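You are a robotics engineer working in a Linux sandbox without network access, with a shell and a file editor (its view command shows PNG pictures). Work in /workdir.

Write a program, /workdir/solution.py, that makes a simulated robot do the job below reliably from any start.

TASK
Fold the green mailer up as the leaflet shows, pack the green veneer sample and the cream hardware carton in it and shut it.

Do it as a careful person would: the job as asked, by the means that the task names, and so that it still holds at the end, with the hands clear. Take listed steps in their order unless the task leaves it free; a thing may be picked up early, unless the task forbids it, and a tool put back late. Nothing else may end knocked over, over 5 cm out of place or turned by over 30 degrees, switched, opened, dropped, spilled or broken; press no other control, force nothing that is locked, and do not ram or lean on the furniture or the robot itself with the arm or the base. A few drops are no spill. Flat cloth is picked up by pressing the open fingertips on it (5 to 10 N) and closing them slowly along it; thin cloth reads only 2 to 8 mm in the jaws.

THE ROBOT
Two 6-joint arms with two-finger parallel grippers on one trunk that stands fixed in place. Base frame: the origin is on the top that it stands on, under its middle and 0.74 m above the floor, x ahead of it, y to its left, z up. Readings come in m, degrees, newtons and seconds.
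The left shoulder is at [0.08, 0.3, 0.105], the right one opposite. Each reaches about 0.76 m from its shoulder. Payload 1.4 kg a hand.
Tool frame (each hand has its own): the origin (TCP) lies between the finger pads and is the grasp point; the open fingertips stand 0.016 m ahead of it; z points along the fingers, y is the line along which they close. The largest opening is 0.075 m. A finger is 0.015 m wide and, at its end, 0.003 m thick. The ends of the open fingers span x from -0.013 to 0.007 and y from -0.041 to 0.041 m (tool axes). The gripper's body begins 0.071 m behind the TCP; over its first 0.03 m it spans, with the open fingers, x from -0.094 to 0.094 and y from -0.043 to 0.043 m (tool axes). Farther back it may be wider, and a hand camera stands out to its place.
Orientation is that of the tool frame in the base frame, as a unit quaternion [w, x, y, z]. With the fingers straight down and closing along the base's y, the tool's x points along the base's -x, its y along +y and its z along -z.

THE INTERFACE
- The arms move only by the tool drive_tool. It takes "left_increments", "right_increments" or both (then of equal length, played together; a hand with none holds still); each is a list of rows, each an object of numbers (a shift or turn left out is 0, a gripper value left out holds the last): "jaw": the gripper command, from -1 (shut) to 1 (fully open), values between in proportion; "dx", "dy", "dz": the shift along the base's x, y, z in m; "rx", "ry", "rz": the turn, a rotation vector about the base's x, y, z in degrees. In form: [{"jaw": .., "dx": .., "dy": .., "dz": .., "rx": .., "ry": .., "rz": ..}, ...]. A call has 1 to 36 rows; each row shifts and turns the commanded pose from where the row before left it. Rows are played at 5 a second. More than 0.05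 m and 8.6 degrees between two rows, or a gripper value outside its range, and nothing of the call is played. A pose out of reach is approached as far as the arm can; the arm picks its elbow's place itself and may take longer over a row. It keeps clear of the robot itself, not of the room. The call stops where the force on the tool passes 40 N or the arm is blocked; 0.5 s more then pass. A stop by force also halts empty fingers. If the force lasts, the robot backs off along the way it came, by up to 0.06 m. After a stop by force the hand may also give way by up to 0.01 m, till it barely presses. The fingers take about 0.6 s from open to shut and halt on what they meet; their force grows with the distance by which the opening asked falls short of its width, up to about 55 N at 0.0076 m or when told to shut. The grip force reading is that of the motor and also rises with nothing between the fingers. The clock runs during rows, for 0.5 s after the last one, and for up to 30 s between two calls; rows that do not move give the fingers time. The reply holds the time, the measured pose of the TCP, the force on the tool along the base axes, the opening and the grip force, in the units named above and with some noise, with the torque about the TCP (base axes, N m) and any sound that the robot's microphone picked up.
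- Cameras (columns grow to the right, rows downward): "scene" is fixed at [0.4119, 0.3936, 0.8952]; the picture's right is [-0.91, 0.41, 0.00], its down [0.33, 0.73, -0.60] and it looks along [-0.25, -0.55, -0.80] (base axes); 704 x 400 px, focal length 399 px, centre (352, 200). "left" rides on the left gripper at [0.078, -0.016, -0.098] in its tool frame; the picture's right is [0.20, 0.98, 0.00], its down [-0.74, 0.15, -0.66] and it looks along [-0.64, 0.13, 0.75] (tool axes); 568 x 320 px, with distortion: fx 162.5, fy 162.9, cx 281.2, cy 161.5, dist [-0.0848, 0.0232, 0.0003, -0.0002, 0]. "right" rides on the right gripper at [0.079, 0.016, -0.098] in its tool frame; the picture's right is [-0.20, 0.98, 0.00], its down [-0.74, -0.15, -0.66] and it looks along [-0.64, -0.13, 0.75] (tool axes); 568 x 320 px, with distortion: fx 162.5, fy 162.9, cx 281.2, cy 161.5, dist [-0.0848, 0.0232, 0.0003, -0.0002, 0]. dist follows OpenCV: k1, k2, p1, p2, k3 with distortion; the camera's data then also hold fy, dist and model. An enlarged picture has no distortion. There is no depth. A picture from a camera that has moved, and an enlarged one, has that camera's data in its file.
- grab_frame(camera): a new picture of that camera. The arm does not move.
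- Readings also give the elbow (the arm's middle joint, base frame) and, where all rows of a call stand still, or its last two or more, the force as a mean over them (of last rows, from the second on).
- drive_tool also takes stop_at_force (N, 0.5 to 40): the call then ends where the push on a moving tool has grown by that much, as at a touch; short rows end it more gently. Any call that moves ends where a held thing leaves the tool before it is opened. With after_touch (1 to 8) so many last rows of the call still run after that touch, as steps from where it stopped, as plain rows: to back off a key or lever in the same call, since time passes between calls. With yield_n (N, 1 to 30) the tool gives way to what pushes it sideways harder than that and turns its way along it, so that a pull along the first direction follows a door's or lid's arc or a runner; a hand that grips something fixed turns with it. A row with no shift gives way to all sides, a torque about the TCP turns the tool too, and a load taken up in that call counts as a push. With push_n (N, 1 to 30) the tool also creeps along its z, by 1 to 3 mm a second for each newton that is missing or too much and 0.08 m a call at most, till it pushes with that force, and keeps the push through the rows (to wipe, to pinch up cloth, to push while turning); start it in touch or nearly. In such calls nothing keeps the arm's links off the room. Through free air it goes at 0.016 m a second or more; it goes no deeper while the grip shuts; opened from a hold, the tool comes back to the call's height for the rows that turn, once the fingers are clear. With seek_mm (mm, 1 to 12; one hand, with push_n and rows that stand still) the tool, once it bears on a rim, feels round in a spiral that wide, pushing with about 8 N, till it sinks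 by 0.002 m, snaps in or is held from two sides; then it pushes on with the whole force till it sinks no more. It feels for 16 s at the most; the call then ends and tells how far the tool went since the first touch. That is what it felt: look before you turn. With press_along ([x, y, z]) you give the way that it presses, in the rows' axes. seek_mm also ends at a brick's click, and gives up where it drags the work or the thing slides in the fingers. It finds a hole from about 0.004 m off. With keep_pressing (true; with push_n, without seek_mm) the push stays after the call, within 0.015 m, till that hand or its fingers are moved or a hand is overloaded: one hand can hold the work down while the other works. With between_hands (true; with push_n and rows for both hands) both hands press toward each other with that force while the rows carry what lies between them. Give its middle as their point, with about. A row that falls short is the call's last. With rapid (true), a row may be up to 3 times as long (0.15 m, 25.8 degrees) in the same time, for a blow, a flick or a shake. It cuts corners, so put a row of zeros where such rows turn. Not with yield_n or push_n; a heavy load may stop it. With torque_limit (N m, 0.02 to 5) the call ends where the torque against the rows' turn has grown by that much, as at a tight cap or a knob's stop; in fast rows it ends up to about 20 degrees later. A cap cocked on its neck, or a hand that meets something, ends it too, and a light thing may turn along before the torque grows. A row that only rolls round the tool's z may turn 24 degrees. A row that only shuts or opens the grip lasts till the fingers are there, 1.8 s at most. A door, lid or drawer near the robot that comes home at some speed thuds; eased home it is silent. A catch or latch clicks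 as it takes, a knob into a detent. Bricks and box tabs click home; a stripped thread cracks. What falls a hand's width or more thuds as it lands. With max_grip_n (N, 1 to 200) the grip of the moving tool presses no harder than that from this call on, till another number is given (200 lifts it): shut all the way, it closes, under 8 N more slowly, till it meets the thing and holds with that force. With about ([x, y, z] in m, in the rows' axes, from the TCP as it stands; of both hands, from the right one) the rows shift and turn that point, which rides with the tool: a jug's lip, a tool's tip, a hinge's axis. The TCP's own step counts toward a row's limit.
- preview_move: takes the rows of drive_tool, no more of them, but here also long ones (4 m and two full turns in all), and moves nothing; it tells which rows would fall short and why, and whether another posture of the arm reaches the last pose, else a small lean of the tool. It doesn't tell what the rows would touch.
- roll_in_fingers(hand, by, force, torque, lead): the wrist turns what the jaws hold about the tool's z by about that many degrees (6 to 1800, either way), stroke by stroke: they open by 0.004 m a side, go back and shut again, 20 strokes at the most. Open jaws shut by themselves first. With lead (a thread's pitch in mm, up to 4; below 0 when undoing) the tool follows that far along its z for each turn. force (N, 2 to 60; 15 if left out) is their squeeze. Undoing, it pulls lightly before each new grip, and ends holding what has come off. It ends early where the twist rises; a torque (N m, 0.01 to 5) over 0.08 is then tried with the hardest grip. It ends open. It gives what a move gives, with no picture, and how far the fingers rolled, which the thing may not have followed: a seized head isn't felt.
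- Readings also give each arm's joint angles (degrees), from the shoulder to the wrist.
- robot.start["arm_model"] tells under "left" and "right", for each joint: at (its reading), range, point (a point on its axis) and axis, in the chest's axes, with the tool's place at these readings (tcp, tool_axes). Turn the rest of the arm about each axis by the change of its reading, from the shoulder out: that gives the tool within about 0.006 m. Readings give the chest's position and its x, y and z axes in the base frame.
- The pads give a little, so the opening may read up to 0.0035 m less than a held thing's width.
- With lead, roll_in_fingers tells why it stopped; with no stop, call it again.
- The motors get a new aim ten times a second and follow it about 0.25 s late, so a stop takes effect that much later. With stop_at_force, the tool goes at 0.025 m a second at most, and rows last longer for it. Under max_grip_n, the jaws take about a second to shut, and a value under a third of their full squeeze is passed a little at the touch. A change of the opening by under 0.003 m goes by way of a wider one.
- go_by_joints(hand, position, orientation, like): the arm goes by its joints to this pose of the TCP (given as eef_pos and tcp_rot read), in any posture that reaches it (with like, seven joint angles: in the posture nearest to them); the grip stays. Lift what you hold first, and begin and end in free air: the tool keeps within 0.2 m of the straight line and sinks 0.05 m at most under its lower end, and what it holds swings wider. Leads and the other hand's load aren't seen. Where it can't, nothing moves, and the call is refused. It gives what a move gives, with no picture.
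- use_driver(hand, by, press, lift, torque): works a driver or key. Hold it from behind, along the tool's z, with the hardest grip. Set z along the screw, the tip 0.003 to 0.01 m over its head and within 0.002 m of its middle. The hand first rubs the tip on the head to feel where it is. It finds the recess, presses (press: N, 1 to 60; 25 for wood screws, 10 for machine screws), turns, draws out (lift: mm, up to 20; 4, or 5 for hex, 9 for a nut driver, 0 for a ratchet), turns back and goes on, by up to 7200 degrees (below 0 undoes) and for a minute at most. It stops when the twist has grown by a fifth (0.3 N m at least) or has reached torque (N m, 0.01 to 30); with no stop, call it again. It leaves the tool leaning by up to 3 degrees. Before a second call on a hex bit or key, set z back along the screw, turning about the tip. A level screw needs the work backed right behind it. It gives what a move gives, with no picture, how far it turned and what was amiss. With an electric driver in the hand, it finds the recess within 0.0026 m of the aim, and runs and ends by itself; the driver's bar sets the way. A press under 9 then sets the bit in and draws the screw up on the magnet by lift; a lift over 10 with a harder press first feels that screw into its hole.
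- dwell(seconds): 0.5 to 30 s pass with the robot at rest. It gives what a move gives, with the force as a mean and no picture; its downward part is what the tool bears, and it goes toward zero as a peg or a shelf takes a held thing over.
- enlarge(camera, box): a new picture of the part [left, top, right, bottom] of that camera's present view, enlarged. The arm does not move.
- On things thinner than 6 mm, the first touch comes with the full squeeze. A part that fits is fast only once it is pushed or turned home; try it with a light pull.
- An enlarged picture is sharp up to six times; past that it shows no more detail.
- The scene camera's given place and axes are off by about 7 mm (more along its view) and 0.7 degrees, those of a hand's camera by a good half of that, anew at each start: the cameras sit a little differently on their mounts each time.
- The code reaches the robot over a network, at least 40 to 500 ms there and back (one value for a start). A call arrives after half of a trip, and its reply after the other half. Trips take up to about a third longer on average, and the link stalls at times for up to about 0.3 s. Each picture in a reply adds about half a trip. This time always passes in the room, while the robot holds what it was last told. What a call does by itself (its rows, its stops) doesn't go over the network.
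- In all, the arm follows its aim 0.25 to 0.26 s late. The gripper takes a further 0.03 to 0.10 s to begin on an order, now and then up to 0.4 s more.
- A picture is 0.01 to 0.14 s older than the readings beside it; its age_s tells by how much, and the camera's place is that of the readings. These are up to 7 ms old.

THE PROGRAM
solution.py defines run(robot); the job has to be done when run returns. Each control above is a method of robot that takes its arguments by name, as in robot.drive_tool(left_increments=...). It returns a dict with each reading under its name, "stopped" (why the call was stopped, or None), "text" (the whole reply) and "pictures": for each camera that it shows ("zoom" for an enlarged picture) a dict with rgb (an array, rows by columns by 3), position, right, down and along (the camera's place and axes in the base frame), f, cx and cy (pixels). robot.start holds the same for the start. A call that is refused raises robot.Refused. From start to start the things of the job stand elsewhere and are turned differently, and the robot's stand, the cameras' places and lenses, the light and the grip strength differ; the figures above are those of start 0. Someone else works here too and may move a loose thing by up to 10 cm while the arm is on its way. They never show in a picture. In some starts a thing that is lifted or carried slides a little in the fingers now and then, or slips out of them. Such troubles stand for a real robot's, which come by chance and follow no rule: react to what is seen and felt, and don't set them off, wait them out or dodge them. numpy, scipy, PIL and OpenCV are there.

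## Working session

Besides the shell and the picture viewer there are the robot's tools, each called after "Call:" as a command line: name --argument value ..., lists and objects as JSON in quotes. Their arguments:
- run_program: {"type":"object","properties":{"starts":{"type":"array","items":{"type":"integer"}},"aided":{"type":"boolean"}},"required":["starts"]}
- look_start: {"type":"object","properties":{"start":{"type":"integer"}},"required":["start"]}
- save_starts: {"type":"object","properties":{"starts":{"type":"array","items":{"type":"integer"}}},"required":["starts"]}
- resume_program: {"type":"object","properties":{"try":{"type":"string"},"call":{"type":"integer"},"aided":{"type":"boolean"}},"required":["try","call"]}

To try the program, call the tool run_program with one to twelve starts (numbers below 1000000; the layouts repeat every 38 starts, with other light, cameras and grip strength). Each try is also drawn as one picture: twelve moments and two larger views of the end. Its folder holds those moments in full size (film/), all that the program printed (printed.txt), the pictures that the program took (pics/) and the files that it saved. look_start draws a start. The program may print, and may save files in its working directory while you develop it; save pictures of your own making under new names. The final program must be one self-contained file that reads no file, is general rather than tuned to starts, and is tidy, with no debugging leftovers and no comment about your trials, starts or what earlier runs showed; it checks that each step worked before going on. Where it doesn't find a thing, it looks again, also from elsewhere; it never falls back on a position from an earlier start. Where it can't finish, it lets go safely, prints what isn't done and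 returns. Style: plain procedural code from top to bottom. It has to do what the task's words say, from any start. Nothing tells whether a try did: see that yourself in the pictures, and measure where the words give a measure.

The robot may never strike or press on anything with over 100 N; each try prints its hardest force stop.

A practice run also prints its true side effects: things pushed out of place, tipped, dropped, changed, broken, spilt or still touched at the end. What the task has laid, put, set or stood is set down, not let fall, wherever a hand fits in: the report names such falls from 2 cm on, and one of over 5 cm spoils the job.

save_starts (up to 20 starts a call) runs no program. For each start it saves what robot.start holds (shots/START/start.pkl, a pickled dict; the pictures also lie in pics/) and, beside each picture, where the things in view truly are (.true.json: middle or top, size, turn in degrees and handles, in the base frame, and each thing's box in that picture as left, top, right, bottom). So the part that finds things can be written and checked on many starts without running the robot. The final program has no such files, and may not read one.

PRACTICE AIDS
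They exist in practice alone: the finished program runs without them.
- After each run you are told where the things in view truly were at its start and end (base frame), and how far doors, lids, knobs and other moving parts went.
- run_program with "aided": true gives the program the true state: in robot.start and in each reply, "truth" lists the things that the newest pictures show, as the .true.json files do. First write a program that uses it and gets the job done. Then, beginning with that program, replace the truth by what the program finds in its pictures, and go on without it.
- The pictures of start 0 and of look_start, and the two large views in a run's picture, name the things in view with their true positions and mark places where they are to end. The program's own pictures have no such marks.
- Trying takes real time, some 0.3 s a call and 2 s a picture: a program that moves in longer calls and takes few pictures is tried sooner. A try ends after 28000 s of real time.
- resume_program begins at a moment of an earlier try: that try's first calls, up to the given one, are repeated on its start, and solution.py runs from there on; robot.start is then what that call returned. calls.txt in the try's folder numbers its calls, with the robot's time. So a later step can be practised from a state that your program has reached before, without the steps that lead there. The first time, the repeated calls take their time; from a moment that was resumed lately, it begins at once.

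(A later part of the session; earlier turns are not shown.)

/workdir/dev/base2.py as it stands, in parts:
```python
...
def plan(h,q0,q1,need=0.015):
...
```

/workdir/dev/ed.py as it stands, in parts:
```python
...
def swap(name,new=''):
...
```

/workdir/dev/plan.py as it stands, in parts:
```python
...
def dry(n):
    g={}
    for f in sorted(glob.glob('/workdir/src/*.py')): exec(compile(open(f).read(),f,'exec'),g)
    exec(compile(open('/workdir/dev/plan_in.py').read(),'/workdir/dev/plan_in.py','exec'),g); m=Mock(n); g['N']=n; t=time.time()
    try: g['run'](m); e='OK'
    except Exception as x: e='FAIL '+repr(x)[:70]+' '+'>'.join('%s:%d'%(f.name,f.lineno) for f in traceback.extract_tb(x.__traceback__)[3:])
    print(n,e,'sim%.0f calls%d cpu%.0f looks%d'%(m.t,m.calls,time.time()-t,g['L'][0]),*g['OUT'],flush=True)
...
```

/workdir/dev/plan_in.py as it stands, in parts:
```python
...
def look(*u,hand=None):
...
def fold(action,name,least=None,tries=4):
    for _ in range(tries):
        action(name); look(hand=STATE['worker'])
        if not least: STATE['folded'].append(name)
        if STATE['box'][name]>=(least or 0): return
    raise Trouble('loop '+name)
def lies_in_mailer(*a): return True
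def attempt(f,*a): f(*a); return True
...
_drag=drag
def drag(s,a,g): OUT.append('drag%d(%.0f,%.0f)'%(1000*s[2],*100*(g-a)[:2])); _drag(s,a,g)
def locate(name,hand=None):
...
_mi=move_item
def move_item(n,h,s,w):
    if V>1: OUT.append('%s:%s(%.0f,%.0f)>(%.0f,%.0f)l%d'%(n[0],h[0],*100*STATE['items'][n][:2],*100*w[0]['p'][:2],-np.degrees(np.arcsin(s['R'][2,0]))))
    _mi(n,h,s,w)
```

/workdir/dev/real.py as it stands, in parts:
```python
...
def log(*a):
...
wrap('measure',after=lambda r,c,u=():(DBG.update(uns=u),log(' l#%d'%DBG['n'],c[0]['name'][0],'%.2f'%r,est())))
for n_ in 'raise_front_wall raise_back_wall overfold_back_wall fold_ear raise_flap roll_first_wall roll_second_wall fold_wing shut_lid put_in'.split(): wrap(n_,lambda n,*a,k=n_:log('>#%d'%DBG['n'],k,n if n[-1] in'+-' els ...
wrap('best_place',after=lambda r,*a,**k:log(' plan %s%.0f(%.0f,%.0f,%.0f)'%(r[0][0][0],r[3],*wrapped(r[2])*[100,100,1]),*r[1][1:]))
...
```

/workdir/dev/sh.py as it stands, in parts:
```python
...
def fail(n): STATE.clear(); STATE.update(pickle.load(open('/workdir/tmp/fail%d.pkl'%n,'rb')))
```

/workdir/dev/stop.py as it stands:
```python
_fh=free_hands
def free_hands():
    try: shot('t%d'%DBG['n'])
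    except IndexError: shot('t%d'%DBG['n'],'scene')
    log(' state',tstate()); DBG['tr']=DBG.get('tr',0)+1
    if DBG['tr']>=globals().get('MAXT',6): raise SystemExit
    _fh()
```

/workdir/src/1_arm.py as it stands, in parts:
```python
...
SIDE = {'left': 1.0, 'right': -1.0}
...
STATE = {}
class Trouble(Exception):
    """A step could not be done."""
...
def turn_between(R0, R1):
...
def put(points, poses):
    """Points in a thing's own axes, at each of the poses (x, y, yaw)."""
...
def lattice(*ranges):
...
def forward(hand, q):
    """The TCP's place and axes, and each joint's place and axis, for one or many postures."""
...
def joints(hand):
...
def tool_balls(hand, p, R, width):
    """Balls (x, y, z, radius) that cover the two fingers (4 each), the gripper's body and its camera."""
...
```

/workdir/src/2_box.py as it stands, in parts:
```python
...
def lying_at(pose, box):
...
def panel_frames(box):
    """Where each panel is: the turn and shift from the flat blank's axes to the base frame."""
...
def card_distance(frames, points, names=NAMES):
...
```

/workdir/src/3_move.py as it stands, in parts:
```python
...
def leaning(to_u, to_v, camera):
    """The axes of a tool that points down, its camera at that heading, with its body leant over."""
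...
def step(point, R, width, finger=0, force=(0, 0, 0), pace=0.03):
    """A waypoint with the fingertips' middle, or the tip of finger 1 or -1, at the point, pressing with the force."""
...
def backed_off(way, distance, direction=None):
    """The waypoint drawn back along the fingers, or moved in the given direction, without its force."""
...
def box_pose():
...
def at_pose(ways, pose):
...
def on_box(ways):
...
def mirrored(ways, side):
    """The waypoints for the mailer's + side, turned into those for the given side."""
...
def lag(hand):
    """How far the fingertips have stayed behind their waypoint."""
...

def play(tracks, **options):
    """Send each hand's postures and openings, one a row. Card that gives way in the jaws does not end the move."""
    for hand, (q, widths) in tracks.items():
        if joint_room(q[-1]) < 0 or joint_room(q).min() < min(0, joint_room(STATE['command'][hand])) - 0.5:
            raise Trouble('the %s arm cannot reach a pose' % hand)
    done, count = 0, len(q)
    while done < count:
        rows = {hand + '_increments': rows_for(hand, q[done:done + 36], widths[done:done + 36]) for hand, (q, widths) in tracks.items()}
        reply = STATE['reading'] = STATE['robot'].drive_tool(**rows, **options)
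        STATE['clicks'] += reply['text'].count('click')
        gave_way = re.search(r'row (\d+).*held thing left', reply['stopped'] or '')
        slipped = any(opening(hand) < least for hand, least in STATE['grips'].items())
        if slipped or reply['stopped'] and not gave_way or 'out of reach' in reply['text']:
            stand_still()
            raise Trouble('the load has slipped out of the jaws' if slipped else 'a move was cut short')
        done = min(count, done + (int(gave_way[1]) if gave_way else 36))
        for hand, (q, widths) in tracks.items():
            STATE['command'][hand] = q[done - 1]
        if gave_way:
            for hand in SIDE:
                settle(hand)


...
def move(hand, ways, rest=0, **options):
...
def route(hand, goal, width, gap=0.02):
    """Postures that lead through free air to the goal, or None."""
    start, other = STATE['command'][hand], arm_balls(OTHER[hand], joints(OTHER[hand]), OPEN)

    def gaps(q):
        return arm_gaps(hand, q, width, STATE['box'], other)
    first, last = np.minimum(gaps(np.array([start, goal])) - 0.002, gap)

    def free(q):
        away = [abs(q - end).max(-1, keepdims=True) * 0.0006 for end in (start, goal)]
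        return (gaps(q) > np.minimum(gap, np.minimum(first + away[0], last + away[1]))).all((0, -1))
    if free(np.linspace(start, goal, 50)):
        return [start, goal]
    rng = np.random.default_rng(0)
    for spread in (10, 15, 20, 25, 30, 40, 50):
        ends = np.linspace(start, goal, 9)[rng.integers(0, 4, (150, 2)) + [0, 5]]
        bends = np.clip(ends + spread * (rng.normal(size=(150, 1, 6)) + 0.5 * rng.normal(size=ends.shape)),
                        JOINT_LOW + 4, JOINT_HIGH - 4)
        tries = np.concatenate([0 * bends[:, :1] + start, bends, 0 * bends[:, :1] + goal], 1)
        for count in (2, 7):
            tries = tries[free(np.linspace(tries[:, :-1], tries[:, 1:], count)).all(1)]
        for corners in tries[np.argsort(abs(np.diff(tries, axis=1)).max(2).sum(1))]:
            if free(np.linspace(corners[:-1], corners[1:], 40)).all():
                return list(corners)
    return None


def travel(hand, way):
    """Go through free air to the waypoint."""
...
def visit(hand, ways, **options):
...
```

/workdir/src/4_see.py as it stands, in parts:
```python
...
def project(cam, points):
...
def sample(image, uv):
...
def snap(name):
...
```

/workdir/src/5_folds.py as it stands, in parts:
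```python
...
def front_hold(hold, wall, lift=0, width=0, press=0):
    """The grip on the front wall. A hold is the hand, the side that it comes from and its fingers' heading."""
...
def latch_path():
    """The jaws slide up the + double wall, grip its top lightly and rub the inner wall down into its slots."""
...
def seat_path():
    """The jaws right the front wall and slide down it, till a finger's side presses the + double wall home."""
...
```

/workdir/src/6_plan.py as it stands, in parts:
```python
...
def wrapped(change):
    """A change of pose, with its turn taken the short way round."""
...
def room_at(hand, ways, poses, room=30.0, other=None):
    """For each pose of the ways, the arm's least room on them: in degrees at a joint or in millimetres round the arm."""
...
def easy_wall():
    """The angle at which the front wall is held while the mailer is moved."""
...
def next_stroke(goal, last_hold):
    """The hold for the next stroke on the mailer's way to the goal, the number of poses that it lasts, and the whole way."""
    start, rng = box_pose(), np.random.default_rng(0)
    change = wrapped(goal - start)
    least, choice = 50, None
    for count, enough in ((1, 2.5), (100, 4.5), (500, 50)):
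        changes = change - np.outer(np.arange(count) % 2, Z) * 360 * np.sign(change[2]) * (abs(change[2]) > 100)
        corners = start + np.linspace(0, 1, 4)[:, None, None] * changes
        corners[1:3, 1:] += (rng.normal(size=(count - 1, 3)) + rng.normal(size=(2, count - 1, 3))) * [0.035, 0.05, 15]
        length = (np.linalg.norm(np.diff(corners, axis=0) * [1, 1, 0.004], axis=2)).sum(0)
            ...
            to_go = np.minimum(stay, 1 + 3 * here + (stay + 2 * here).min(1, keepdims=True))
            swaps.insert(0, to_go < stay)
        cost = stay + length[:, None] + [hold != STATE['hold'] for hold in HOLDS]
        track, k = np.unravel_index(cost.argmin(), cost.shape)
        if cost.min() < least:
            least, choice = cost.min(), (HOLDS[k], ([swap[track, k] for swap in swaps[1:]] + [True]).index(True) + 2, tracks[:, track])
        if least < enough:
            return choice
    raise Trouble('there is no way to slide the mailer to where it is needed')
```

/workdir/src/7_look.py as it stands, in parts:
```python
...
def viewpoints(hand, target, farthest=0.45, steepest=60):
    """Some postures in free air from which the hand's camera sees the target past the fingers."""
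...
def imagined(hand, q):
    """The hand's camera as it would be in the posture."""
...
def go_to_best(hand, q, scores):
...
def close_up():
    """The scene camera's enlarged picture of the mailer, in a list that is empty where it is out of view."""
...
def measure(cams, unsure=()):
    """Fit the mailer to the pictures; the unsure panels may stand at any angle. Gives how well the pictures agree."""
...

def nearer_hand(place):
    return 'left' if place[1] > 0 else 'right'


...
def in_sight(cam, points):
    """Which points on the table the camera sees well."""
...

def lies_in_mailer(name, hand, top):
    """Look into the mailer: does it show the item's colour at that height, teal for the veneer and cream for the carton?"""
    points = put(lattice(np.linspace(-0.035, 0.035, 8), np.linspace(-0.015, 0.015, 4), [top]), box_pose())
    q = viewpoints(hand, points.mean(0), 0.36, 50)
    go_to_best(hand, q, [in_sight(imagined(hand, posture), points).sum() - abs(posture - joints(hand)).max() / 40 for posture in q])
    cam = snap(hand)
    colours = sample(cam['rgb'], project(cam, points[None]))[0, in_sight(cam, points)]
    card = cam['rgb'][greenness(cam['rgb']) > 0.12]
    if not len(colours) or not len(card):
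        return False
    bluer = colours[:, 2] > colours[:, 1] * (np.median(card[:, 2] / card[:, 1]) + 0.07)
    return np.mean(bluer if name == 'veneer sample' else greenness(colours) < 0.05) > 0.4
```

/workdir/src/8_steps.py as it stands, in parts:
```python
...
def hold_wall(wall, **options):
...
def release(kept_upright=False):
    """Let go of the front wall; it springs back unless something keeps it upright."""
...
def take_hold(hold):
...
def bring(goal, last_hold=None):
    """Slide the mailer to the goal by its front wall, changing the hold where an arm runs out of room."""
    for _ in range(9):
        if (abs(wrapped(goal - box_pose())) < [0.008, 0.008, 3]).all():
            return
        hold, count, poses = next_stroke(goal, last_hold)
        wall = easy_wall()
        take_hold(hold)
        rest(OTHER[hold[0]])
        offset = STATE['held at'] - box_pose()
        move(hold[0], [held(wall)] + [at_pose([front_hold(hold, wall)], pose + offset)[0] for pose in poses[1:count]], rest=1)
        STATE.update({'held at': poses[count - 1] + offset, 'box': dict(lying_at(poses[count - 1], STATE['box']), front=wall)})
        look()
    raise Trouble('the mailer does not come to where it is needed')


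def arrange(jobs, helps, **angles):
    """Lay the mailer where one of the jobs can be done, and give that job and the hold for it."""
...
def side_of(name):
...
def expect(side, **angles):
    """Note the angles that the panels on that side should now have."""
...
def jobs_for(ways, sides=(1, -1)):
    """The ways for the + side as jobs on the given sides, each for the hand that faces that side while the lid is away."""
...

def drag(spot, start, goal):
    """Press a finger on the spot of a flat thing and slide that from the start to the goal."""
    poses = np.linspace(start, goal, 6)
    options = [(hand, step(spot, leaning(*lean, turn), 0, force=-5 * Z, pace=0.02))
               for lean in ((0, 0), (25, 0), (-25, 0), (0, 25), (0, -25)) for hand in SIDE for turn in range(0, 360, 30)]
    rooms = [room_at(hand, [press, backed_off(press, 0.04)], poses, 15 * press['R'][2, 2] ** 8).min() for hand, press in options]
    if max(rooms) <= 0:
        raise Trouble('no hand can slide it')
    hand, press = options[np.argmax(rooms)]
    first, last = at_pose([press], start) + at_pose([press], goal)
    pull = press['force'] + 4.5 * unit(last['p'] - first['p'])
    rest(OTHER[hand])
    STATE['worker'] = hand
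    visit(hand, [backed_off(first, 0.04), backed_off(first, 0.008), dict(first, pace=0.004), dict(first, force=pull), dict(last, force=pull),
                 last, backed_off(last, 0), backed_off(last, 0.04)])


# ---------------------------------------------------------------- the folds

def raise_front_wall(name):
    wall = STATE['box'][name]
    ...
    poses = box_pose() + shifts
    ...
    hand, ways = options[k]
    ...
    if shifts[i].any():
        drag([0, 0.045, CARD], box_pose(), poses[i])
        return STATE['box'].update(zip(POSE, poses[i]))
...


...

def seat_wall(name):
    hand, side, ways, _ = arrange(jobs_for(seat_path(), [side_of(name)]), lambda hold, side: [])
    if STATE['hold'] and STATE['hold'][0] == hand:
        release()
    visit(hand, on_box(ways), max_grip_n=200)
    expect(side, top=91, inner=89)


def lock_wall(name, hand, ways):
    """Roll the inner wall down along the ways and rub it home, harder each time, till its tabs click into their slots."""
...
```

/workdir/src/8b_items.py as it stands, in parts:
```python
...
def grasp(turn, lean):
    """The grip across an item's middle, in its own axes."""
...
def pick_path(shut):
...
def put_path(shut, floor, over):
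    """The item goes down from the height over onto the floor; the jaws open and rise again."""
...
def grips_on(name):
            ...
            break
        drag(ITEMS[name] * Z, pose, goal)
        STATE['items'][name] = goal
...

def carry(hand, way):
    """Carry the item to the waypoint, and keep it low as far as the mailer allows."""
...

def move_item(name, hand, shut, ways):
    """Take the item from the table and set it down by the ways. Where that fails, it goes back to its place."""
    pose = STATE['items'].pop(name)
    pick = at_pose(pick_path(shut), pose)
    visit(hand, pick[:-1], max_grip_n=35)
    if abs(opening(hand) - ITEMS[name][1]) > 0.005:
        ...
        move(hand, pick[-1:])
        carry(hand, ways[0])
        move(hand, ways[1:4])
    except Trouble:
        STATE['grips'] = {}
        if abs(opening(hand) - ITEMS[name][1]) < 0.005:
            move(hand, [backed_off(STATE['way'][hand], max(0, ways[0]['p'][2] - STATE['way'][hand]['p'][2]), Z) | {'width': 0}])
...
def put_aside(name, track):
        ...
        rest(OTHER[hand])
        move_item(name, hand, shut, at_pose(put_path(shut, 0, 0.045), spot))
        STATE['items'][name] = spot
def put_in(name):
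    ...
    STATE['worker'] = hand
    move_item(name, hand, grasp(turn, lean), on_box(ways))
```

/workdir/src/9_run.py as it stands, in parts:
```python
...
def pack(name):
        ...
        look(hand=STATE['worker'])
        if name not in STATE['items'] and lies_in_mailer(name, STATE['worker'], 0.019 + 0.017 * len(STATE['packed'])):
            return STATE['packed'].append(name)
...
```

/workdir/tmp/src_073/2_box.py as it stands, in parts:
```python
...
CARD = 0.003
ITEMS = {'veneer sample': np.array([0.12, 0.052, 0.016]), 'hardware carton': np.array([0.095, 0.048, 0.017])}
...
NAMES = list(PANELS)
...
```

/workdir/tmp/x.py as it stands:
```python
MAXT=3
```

```bash
cd /workdir && ./ed <<'E'
swap('lies_in_mailer','''def lies_in_mailer(name, hand, top):
    """Look into the mailer: does it show the veneer's pattern or the carton's cream at that height?"""
    points = put(lattice(np.linspace(-0.035, 0.035, 24), np.linspace(-0.015, 0.015, 8), [top]), box_pose())
    q = viewpoints(hand, points.mean(0), 0.36, 50)
    go_to_best(hand, q, [in_sight(imagined(hand, posture), points).sum() - abs(posture - joints(hand)).max() / 7 for posture in q])
    cam = snap(hand)
    red, green, blue = np.moveaxis(np.log(cam['rgb'] + 15), -1, 0)
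    if name == 'veneer sample':
        like = abs(cv2.GaussianBlur(green, (0, 0), 1) - cv2.GaussianBlur(green, (0, 0), 3)) > 0.02
    else:
        like = (green - red < 0.06) & (red - blue > 0.035)
    seen = sample(like.astype(np.float32), project(cam, points[None]))[0, in_sight(cam, points)]
    return seen.sum() > 0.35 * len(seen)
''')
sub('9',"""        if name not in STATE['items'] and lies_in_mailer(name, STATE['worker'], 0.019 + 0.017 * len(STATE['packed'])):""",
"""        top = CARD + sum(ITEMS[item][2] for item in STATE['packed'] + [name])
        if name not in STATE['items'] and any(lies_in_mailer(name, STATE['worker'], top) for _ in range(2)):""")
swap('seat_wall','''def seat_wall(name):
    hand, side, ways, hold = arrange(jobs_for(seat_path(), [side_of(name)]), lambda hold, side: [front_hold(hold, 88, press=10)])
    take_hold(hold)
    hold_wall(88, press=10)
    visit(hand, on_box(ways), max_grip_n=200)
    expect(side, top=91, inner=89)
''')
sub('8b',"def move_item(name, hand, shut, ways):","def move_item(name, hand, shut, path, spot=None):",
"set it down by the ways. Where that fails, it goes back to its place.","set it down by the path, at the spot or in the mailer. Where that fails, it goes back.",
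"""        carry(hand, ways[0])
        move(hand, ways[1:4])""","""        carry(hand, ways[0])
        if spot is None and mailer_moved(hand):
            ways = on_box(path)
            travel(hand, ways[0])
        move(hand, ways[1:4])""",
"""    pick = at_pose(pick_path(shut), pose)
""","""    pick, ways = at_pose(pick_path(shut), pose), on_box(path) if spot is None else at_pose(path, spot)
""",
"at_pose(put_path(shut, 0, 0.045), spot))","put_path(shut, 0, 0.045), spot)","grasp(turn, lean), on_box(ways))","grasp(turn, lean), ways)")
sub('7',"def nearer_hand(",'''def mailer_moved(hand):
    """Take a quick look from where the hand is: has somebody moved the mailer?"""
    before, pose = STATE['box'], box_pose()
    moved = measure([snap(hand)] + close_up()) > 0.6 and (abs(wrapped(box_pose() - pose)) > [0.012, 0.012, 6]).any()
    STATE['box'] = lying_at(box_pose() if moved else pose, before)
    return moved


def nearer_hand(''')
sub('8',"""        hold, count, poses = next_stroke(goal, last_hold)
        wall = easy_wall()
""","""        stroke = next_stroke(goal, last_hold)
        if not stroke:
            drag_toward(goal)
            continue
        (hold, count, poses), wall = stroke, easy_wall()
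""",
"""    rooms = [room_at(hand, [press,""","""    options = [(hand, press) for hand, press in options if clear_of_mailer(hand, at_pose([press], start)[0])]
    rooms = [room_at(hand, [press,""","if max(rooms) <= 0","if max(rooms, default=0) <= 0",
"def drag(",'''def clear_of_mailer(hand, way):
    balls = tool_balls(hand, way['p'], way['R'], way['width'])
    return (card_distance(panel_frames(STATE['box']), balls[:, :3], NAMES[1:]) - balls[:, 3]).min() > -0.006


def drag(''',
"""

# ---------------------------------------------------------------- the folds""",'''

def drag_toward(goal):
    """Slide the mailer a part of the way to the goal with a finger on its bottom."""
    release()
    shift = (goal - box_pose()) * [1, 1, 0]
    if np.linalg.norm(shift) < 0.02:
        raise Trouble('there is no way to turn the mailer')
    nearer = box_pose() + shift * min(1, 0.08 / np.linalg.norm(shift))
    drag([0, -0.01, CARD + sum(ITEMS[name][2] for name in STATE['packed'])], box_pose(), nearer)
    STATE['box'] = lying_at(nearer, STATE['box'])
    look(hand=STATE['worker'])


# ---------------------------------------------------------------- the folds''')
sub('6',"""    raise Trouble('there is no way to slide the mailer to where it is needed')""","    return None","and the whole way.","and the whole way; or None.")
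sub('dev/plan_in.py',"def move_item(n,h,s,w):","def mailer_moved(h): return False\ndef lock_wall(name,hand,ways): move(hand,ways); move(hand,on_box(mirrored(latch_path(),side_of(name)))); expect(side_of(name), outer=90, top=82, inner=98, front_ear=90, back_ear=90); visit(hand, on_box(mirrored(seat_path(), side_of(name))))\ndef move_item(n,h,s,w,spot=None):","_mi(n,h,s,w)","_mi(n,h,s,w,spot)","if not least: STATE","if not least and name not in STATE['folded']: STATE")
sub('dev/real.py',"fold_wing shut_lid","seat_wall fold_wing lay_lid shut_lid")
E
python3 dev/plan.py 0 1 2 4 5 8 9 10 13 16 17 18 19 20 21 22 23 24 26 28 29 30 31 32 33 34 35 36
```

```text
1 FAIL RuntimeError('the side flap does not bend') do_job:34>do_job:80>fold:26>roll_first_wall:236 sim419 calls153 cpu22 looks28 drag3(2,0)
0 FAIL RuntimeError('the side flap does not bend') do_job:34>do_job:80>fold:26>roll_first_wall:236 sim385 calls146 cpu23 looks26 drag3(2,0)
4 FAIL RuntimeError('the side flap does not bend') do_job:34>do_job:80>fold:26>roll_first_wall:236 sim402 calls145 cpu21 looks25 drag3(6,-8)
2 FAIL RuntimeError('the side flap does not bend') do_job:34>do_job:80>fold:26>roll_first_wall:236 sim374 calls140 cpu22 looks24 drag3(0,-4)
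Stopped because row too long [ 0.01841307 -0.0329515   0.00221427] [-7.63808158 -4.13005506  0.46889841]: the mailer is not folded up or packed or shut.
8 OK sim28 calls17 cpu3 looks0 drag17(2,-4)
5 FAIL RuntimeError('the side flap does not bend') do_job:34>do_job:80>fold:26>roll_first_wall:236 sim393 calls151 cpu22 looks29 drag17(2,-2)
9 FAIL RuntimeError('the side flap does not bend') do_job:34>do_job:80>fold:26>roll_first_wall:236 sim375 calls138 cpu19 looks24
10 FAIL RuntimeError('the side flap does not bend') do_job:34>do_job:80>fold:26>roll_first_wall:236 sim407 calls145 cpu20 looks25
16 FAIL RuntimeError('no hand can slide it') do_job:34>do_job:63><genexpr>:63>attempt:31>put_aside:101>grips_on:43>drag:37>drag:91 sim23 calls10 cpu3 looks0 drag17(6,-4)
13 FAIL RuntimeError('the side flap does not bend') do_job:34>do_job:80>fold:26>roll_first_wall:236 sim434 calls153 cpu25 looks28 drag3(4,10)
Stopped because row too long [0.03019219 0.02391811 0.00526388] [ 5.67199549 -6.59974385 -1.12772023]: the mailer is not folded up or packed or shut.
18 OK sim54 calls29 cpu5 looks0 drag17(4,-4) drag3(2,2)
17 FAIL RuntimeError('the side flap does not bend') do_job:34>do_job:80>fold:26>roll_first_wall:236 sim382 calls140 cpu21 looks24
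19 FAIL RuntimeError('the side flap does not bend') do_job:34>do_job:80>fold:26>roll_first_wall:236 sim426 calls161 cpu21 looks28 drag16(0,4) drag3(2,-4)
20 FAIL RuntimeError('the side flap does not bend') do_job:34>do_job:80>fold:26>roll_first_wall:236 sim429 calls158 cpu24 looks26 drag17(8,-2)
21 FAIL RuntimeError('the side flap does not bend') do_job:34>do_job:80>fold:26>roll_first_wall:236 sim382 calls140 cpu22 looks24 drag3(2,-6)
23 FAIL RuntimeError('the side flap does not bend') do_job:34>do_job:80>fold:26>roll_first_wall:236 sim410 calls153 cpu21 looks27 drag17(6,-2)
22 FAIL RuntimeError('the side flap does not bend') do_job:34>do_job:80>fold:26>roll_first_wall:236 sim486 calls181 cpu28 looks33 drag3(0,14)
24 FAIL RuntimeError('no hand can slide it') do_job:34>do_job:63><genexpr>:63>attempt:31>put_aside:101>grips_on:43>drag:37>drag:91 sim21 calls10 cpu3 looks0 drag17(-4,0)
26 FAIL RuntimeError('the side flap does not bend') do_job:34>do_job:80>fold:26>roll_first_wall:236 sim382 calls142 cpu22 looks22
28 FAIL RuntimeError('the side flap does not bend') do_job:34>do_job:80>fold:26>roll_first_wall:236 sim415 calls144 cpu21 looks25
29 FAIL RuntimeError('the side flap does not bend') do_job:34>do_job:80>fold:26>roll_first_wall:236 sim462 calls170 cpu27 looks30 drag3(6,0)
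30 FAIL RuntimeError('the side flap does not bend') do_job:34>do_job:80>fold:26>roll_first_wall:236 sim421 calls156 cpu36 looks26 drag3(4,-8)
31 FAIL RuntimeError('the side flap does not bend') do_job:34>do_job:80>fold:26>roll_first_wall:236 sim470 calls174 cpu27 looks31 drag3(2,-12)
32 FAIL RuntimeError('the side flap does not bend') do_job:34>do_job:80>fold:26>roll_first_wall:236 sim405 calls148 cpu22 looks27
33 FAIL RuntimeError('the side flap does not bend') do_job:34>do_job:80>fold:26>roll_first_wall:236 sim363 calls138 cpu18 looks24 drag3(-2,8)
Stopped because row too long [0.00304102 0.03767118 0.00220642] [ 8.66521477 -0.51242329  0.163571  ]: the mailer is not folded up or packed or shut.
35 OK sim47 calls25 cpu3 looks0 drag17(0,2)
34 FAIL RuntimeError('the side flap does not bend') do_job:34>do_job:80>fold:26>roll_first_wall:236 sim395 calls146 cpu21 looks26
36 FAIL RuntimeError('the side flap does not bend') do_job:34>do_job:80>fold:26>roll_first_wall:236 sim406 calls148 cpu22 looks27 drag3(0,6)
```

```bash
cd /workdir && cat dev/plan.py; ./ed <<'E'
sub('3',"""    done, count = 0, len(q)
    while""","""    tracks = in_short_rows(tracks)
    done, count = 0, len(tracks[hand][0])
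    while""",
"def play(",'''def in_short_rows(tracks):
    """The tracks, with more postures put in where a step is too long for one row."""
    whole = {hand: np.c_[np.vstack([STATE['command'][hand], q]), np.r_[widths[0], widths]] for hand, (q, widths) in tracks.items()}
    parts = 1
    for hand, track in whole.items():
        p, R = forward(hand, track[:, :6])[:2]
        size = np.maximum(np.linalg.norm(np.diff(p, axis=0), axis=1) / 0.049, np.linalg.norm(turn_between(R[:-1], R[1:]), axis=1) / 8.4)
        parts = np.maximum(parts, np.where(size < 1, 1, size + 1.2).astype(int))
    fine = {hand: np.vstack([np.linspace(a, b, n + 1)[1:] for a, b, n in zip(track, track[1:], parts)]) for hand, track in whole.items()}
    return {hand: (track[:, :6], track[:, 6]) for hand, track in fine.items()}


def play(''')
sub('dev/plan_in.py',"def mailer_moved","def lag(h): return 0\ndef mailer_moved")
E
cat > tmp/t2.py <<'E'
exec(open('dev/sh.py').read())
for n in(16,24):
    fail(n); print(STATE['last seen'],STATE['items'],box_pose(),STATE['leaflet'])
E
python3 tmp/t2.py
```

```text
"""planning-only dry run: python3 dev/plan.py starts..."""
import os; os.environ["OMP_NUM_THREADS"]=os.environ["OPENBLAS_NUM_THREADS"]="1"
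import sys,glob,time,traceback,pickle
sys.path.insert(0,'/workdir/dev'); from mock import Mock
def dry(n):
    g={}
    for f in sorted(glob.glob('/workdir/src/*.py')): exec(compile(open(f).read(),f,'exec'),g)
    exec(compile(open('/workdir/dev/plan_in.py').read(),'/workdir/dev/plan_in.py','exec'),g); m=Mock(n); g['N']=n; t=time.time()
    try: g['run'](m); e='OK'
    except Exception as x: e='FAIL '+repr(x)[:70]+' '+'>'.join('%s:%d'%(f.name,f.lineno) for f in traceback.extract_tb(x.__traceback__)[3:])
    print(n,e,'sim%.0f calls%d cpu%.0f looks%d'%(m.t,m.calls,time.time()-t,g['L'][0]),*g['OUT'],flush=True)
if __name__=='__main__':
    from multiprocessing import Pool
    Pool(2).map(dry,[int(a) for a in sys.argv[1:]],1)
{'hardware carton': array([  0.016,   0.163, -76.   ])} {'veneer sample': array([  0.04 ,  -0.478, 167.   ])} [  0.222  -0.151 102.   ] [-0.113 -0.136 93.3  ]
{'hardware carton': array([ 0.017,  0.154, 14.   ])} {'veneer sample': array([  0.207,  -0.512, -55.   ])} [ 0.169 -0.11  57.   ] [-0.138 -0.091 93.3  ]
```

```bash
cd /workdir && ./ed <<'E'
sub('8',"def drag(spot, start, goal):","def drag(spots, start, goal):","Press a finger on the spot of a flat thing","Press a finger on one of the spots of a thing",
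"""    options = [(hand, step(spot, leaning(*lean, turn), 0, force=-5 * Z, pace=0.02))
               for lean in ((0, 0), (25, 0), (-25, 0), (0, 25), (0, -25)) for hand in SIDE for turn in range(0, 360, 30)]
    options = [(hand, press) for hand, press in options if clear_of_mailer(hand, at_pose([press], start)[0])]
    rooms = [room_at(hand, [press, backed_off(press, 0.04)], poses, 15 * press['R'][2, 2] ** 8).min() for hand, press in options]
    if max(rooms, default=0) <= 0:
        raise""","""    for spot, lean in product(spots, (20, 36)):
        options = [(hand, step(spot, leaning(*angles), 0, force=-5 * Z, pace=0.02))
                   for angles in lattice(*[(0, lean, -lean)] * 2, range(0, 360, 30)) for hand in SIDE]
        rooms = [room_at(hand, [press, backed_off(press, 0.04)], poses, 15 * press['R'][2, 2] ** 4).min()
                 * clear_of_mailer(hand, at_pose([press], start)[0]) for hand, press in options]
        if max(rooms) > 1:
            break
    else:
        raise""","drag([0, 0.045, CARD],","drag([[0, 0.045, CARD]],","drag([0, -0.01, CARD + sum(ITEMS[name][2] for name in STATE['packed'])],","drag([[0, -0.01, CARD + sum(ITEMS[name][2] for name in STATE['packed'])]],")
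sub('8b',"drag(ITEMS[name] * Z,","drag(ITEMS[name] * lattice([0, 0.3, -0.3], [0, 0.25, -0.25], [1]),")
sub('dev/plan_in.py',"1000*s[2]","1000*s[0][2]"); sub('dev/real.py',"1000*s[2]","1000*s[0][2]")
sub('dev/plan.py',"""print(n,e,'sim%.0f calls%d cpu%.0f looks%d'%(m.t,m.calls,time.time()-t,g['L'][0]),*g['OUT'],flush=True)""","""print(n,e,'L%d'%g['L'][0],*g['OUT'],flush=True,end='; ')""","[3:])","[5:])","repr(x)[:70]","str(x)[:50]")
E
echo "0 1 2 4 5 8 9 10 13 16 17 18 19 20 21 22 23 24 26 28 29 30 31 32 33 34 35 36" > tmp/A; echo "3 6 7 11 12 15 27 37 25 14" > tmp/B; python3 dev/plan.py $(cat tmp/A tmp/B)
```

```text
The mailer is folded, packed and shut.
1 OK L51 drag3(2,0); The mailer is folded, packed and shut.
0 OK L50 drag3(2,0); The mailer is folded, packed and shut.
2 OK L46 drag3(0,-4); The mailer is folded, packed and shut.
4 OK L45 drag3(6,-8); The mailer is folded, packed and shut.
5 OK L50 drag17(2,-2); The mailer is folded, packed and shut.
8 OK L47 drag17(2,-4) drag3(6,14); The mailer is folded, packed and shut.
10 OK L46; The mailer is folded, packed and shut.
9 OK L46; The mailer is folded, packed and shut.
16 OK L45 drag17(6,-4); The mailer is folded, packed and shut.
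13 OK L54 drag3(4,10); The mailer is folded, packed and shut.
17 OK L45; The mailer is folded, packed and shut.
18 OK L53 drag17(4,-4) drag3(2,2); The mailer is folded, packed and shut.
19 OK L51 drag16(0,4) drag3(2,-4); The mailer is folded, packed and shut.
20 OK L50 drag17(8,-2); The mailer is folded, packed and shut.
21 OK L46 drag3(2,-6); 23 FAIL the right arm cannot reach a pose pack:48>attempt:31>put_in:123>grips_on:45>locate:39>release:21>move:158>move_hands:152>play:121 L35 drag17(6,-2) drag16(-4,0); The mailer is folded, packed and shut.
22 OK L55 drag3(0,14); The mailer is folded, packed and shut.
24 OK L48 drag17(-4,0) drag3(0,2); The mailer is folded, packed and shut.
26 OK L47; The mailer is folded, packed and shut.
28 OK L45; The mailer is folded, packed and shut.
29 OK L52 drag3(6,0); The mailer is folded, packed and shut.
30 OK L48 drag3(4,-8); The mailer is folded, packed and shut.
31 OK L51 drag3(2,-12); The mailer is folded, packed and shut.
32 OK L51; The mailer is folded, packed and shut.
33 OK L46 drag3(-2,8); The mailer is folded, packed and shut.
34 OK L50; The mailer is folded, packed and shut.
35 OK L52 drag17(0,2) drag3(2,0); The mailer is folded, packed and shut.
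36 OK L47 drag3(0,6); 3 FAIL there is no place where both hands reach the maile fold:26>fold_ear:194>arrange:59>best_place:20>best_place:84 L18 plac:l4(30,-39,-54)-100 drag17(-2,-2) drag3(2,-4) plac:l4(29,-42,-60)-100 plac:l4(29,-42,-60)-100 drag3(-3,7); 6 FAIL there is no place where both hands reach the maile fold:26>raise_flap:203>arrange:59>best_place:20>best_place:84 L26 plac:l4(30,-39,-54)-100 plac:l4(30,-39,-54)-100 plac:l4(30,-39,-54)-100 ear:l7(24,-7,-78)100 flap:r6(24,-9,-90)125; 7 FAIL there is no place where both hands reach the maile fold:26>raise_flap:203>arrange:59>best_place:20>best_place:84 L23 plac:l4(30,-39,-54)-100 drag16(6,-6) drag3(16,-24) plac:l4(33,-42,-48)-100 plac:l4(33,-42,-48)-100 ear:l4(24,-7,-72)125 flap:r6(24,-9,-90)125; 
Still running in the background as job /tmp/bash_jobs.1000/003577d80064 (pid 12905).
```

```bash
cd /workdir && sleep 120; tail -c 1500 /tmp/bash_jobs.1000/003577d80064/stdout | sed 's/there is no place where both hands reach the maile/NOPLACE/g; s/>arrange[^ ]*//g'; ./ed <<'E'
sub('8',"""    poses = np.linspace(start, goal, 6)
""","""    release()
    poses = np.linspace(start, goal, 6)
""",'''its bottom."""
    release()
''','''its bottom."""
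''')
sub('dev/plan_in.py',"def lag(h)","_pr=print\ndef print(s,*a,**k):\n    if s!='The mailer is folded, packed and shut.': _pr(s,*a,**k)\ndef lag(h)")
E
echo "MAXT=5" > tmp/x.py; ./mk dev/real.py dev/stop.py tmp/x.py
```

```text
g3(-3,7); 6 FAIL NOPLACE fold:26>raise_flap:203 L26 plac:l4(30,-39,-54)-100 plac:l4(30,-39,-54)-100 plac:l4(30,-39,-54)-100 ear:l7(24,-7,-78)100 flap:r6(24,-9,-90)125; 7 FAIL NOPLACE fold:26>raise_flap:203 L23 plac:l4(30,-39,-54)-100 drag16(6,-6) drag3(16,-24) plac:l4(33,-42,-48)-100 plac:l4(33,-42,-48)-100 ear:l4(24,-7,-72)125 flap:r6(24,-9,-90)125; 11 FAIL NOPLACE fold:26>roll_first_wall:224 L27 plac:l4(29,-40,-60)-100 drag17(-10,0) drag3(2,-8) plac:l4(29,-42,-60)-100 plac:l4(29,-42,-60)-100 back:r8(29,-19,-102)125; 12 FAIL NOPLACE fold:26>fold_ear:194 L18 plac:l4(32,-39,-48)-100 drag17(-12,0) plac:l4(30,-40,-54)-100 plac:l4(30,-40,-54)-100 ear:l4(21,-7,-60)125 drag3(-3,7) drag3(-3,7); 15 FAIL NOPLACE fold:26>fold_ear:194 L19 plac:l4(32,-39,-48)-100 drag3(2,-10) plac:l4(29,-42,-60)-100 plac:l4(29,-42,-60)-100 ear:l4(21,-7,-60)125 drag3(-3,7) drag3(-3,7); 27 FAIL NOPLACE fold:26>fold_ear:194 L18 plac:l4(32,-37,-48)-100 drag3(6,-10) plac:l4(30,-39,-54)-100 plac:l4(30,-39,-54)-100 drag3(-3,7); 
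```

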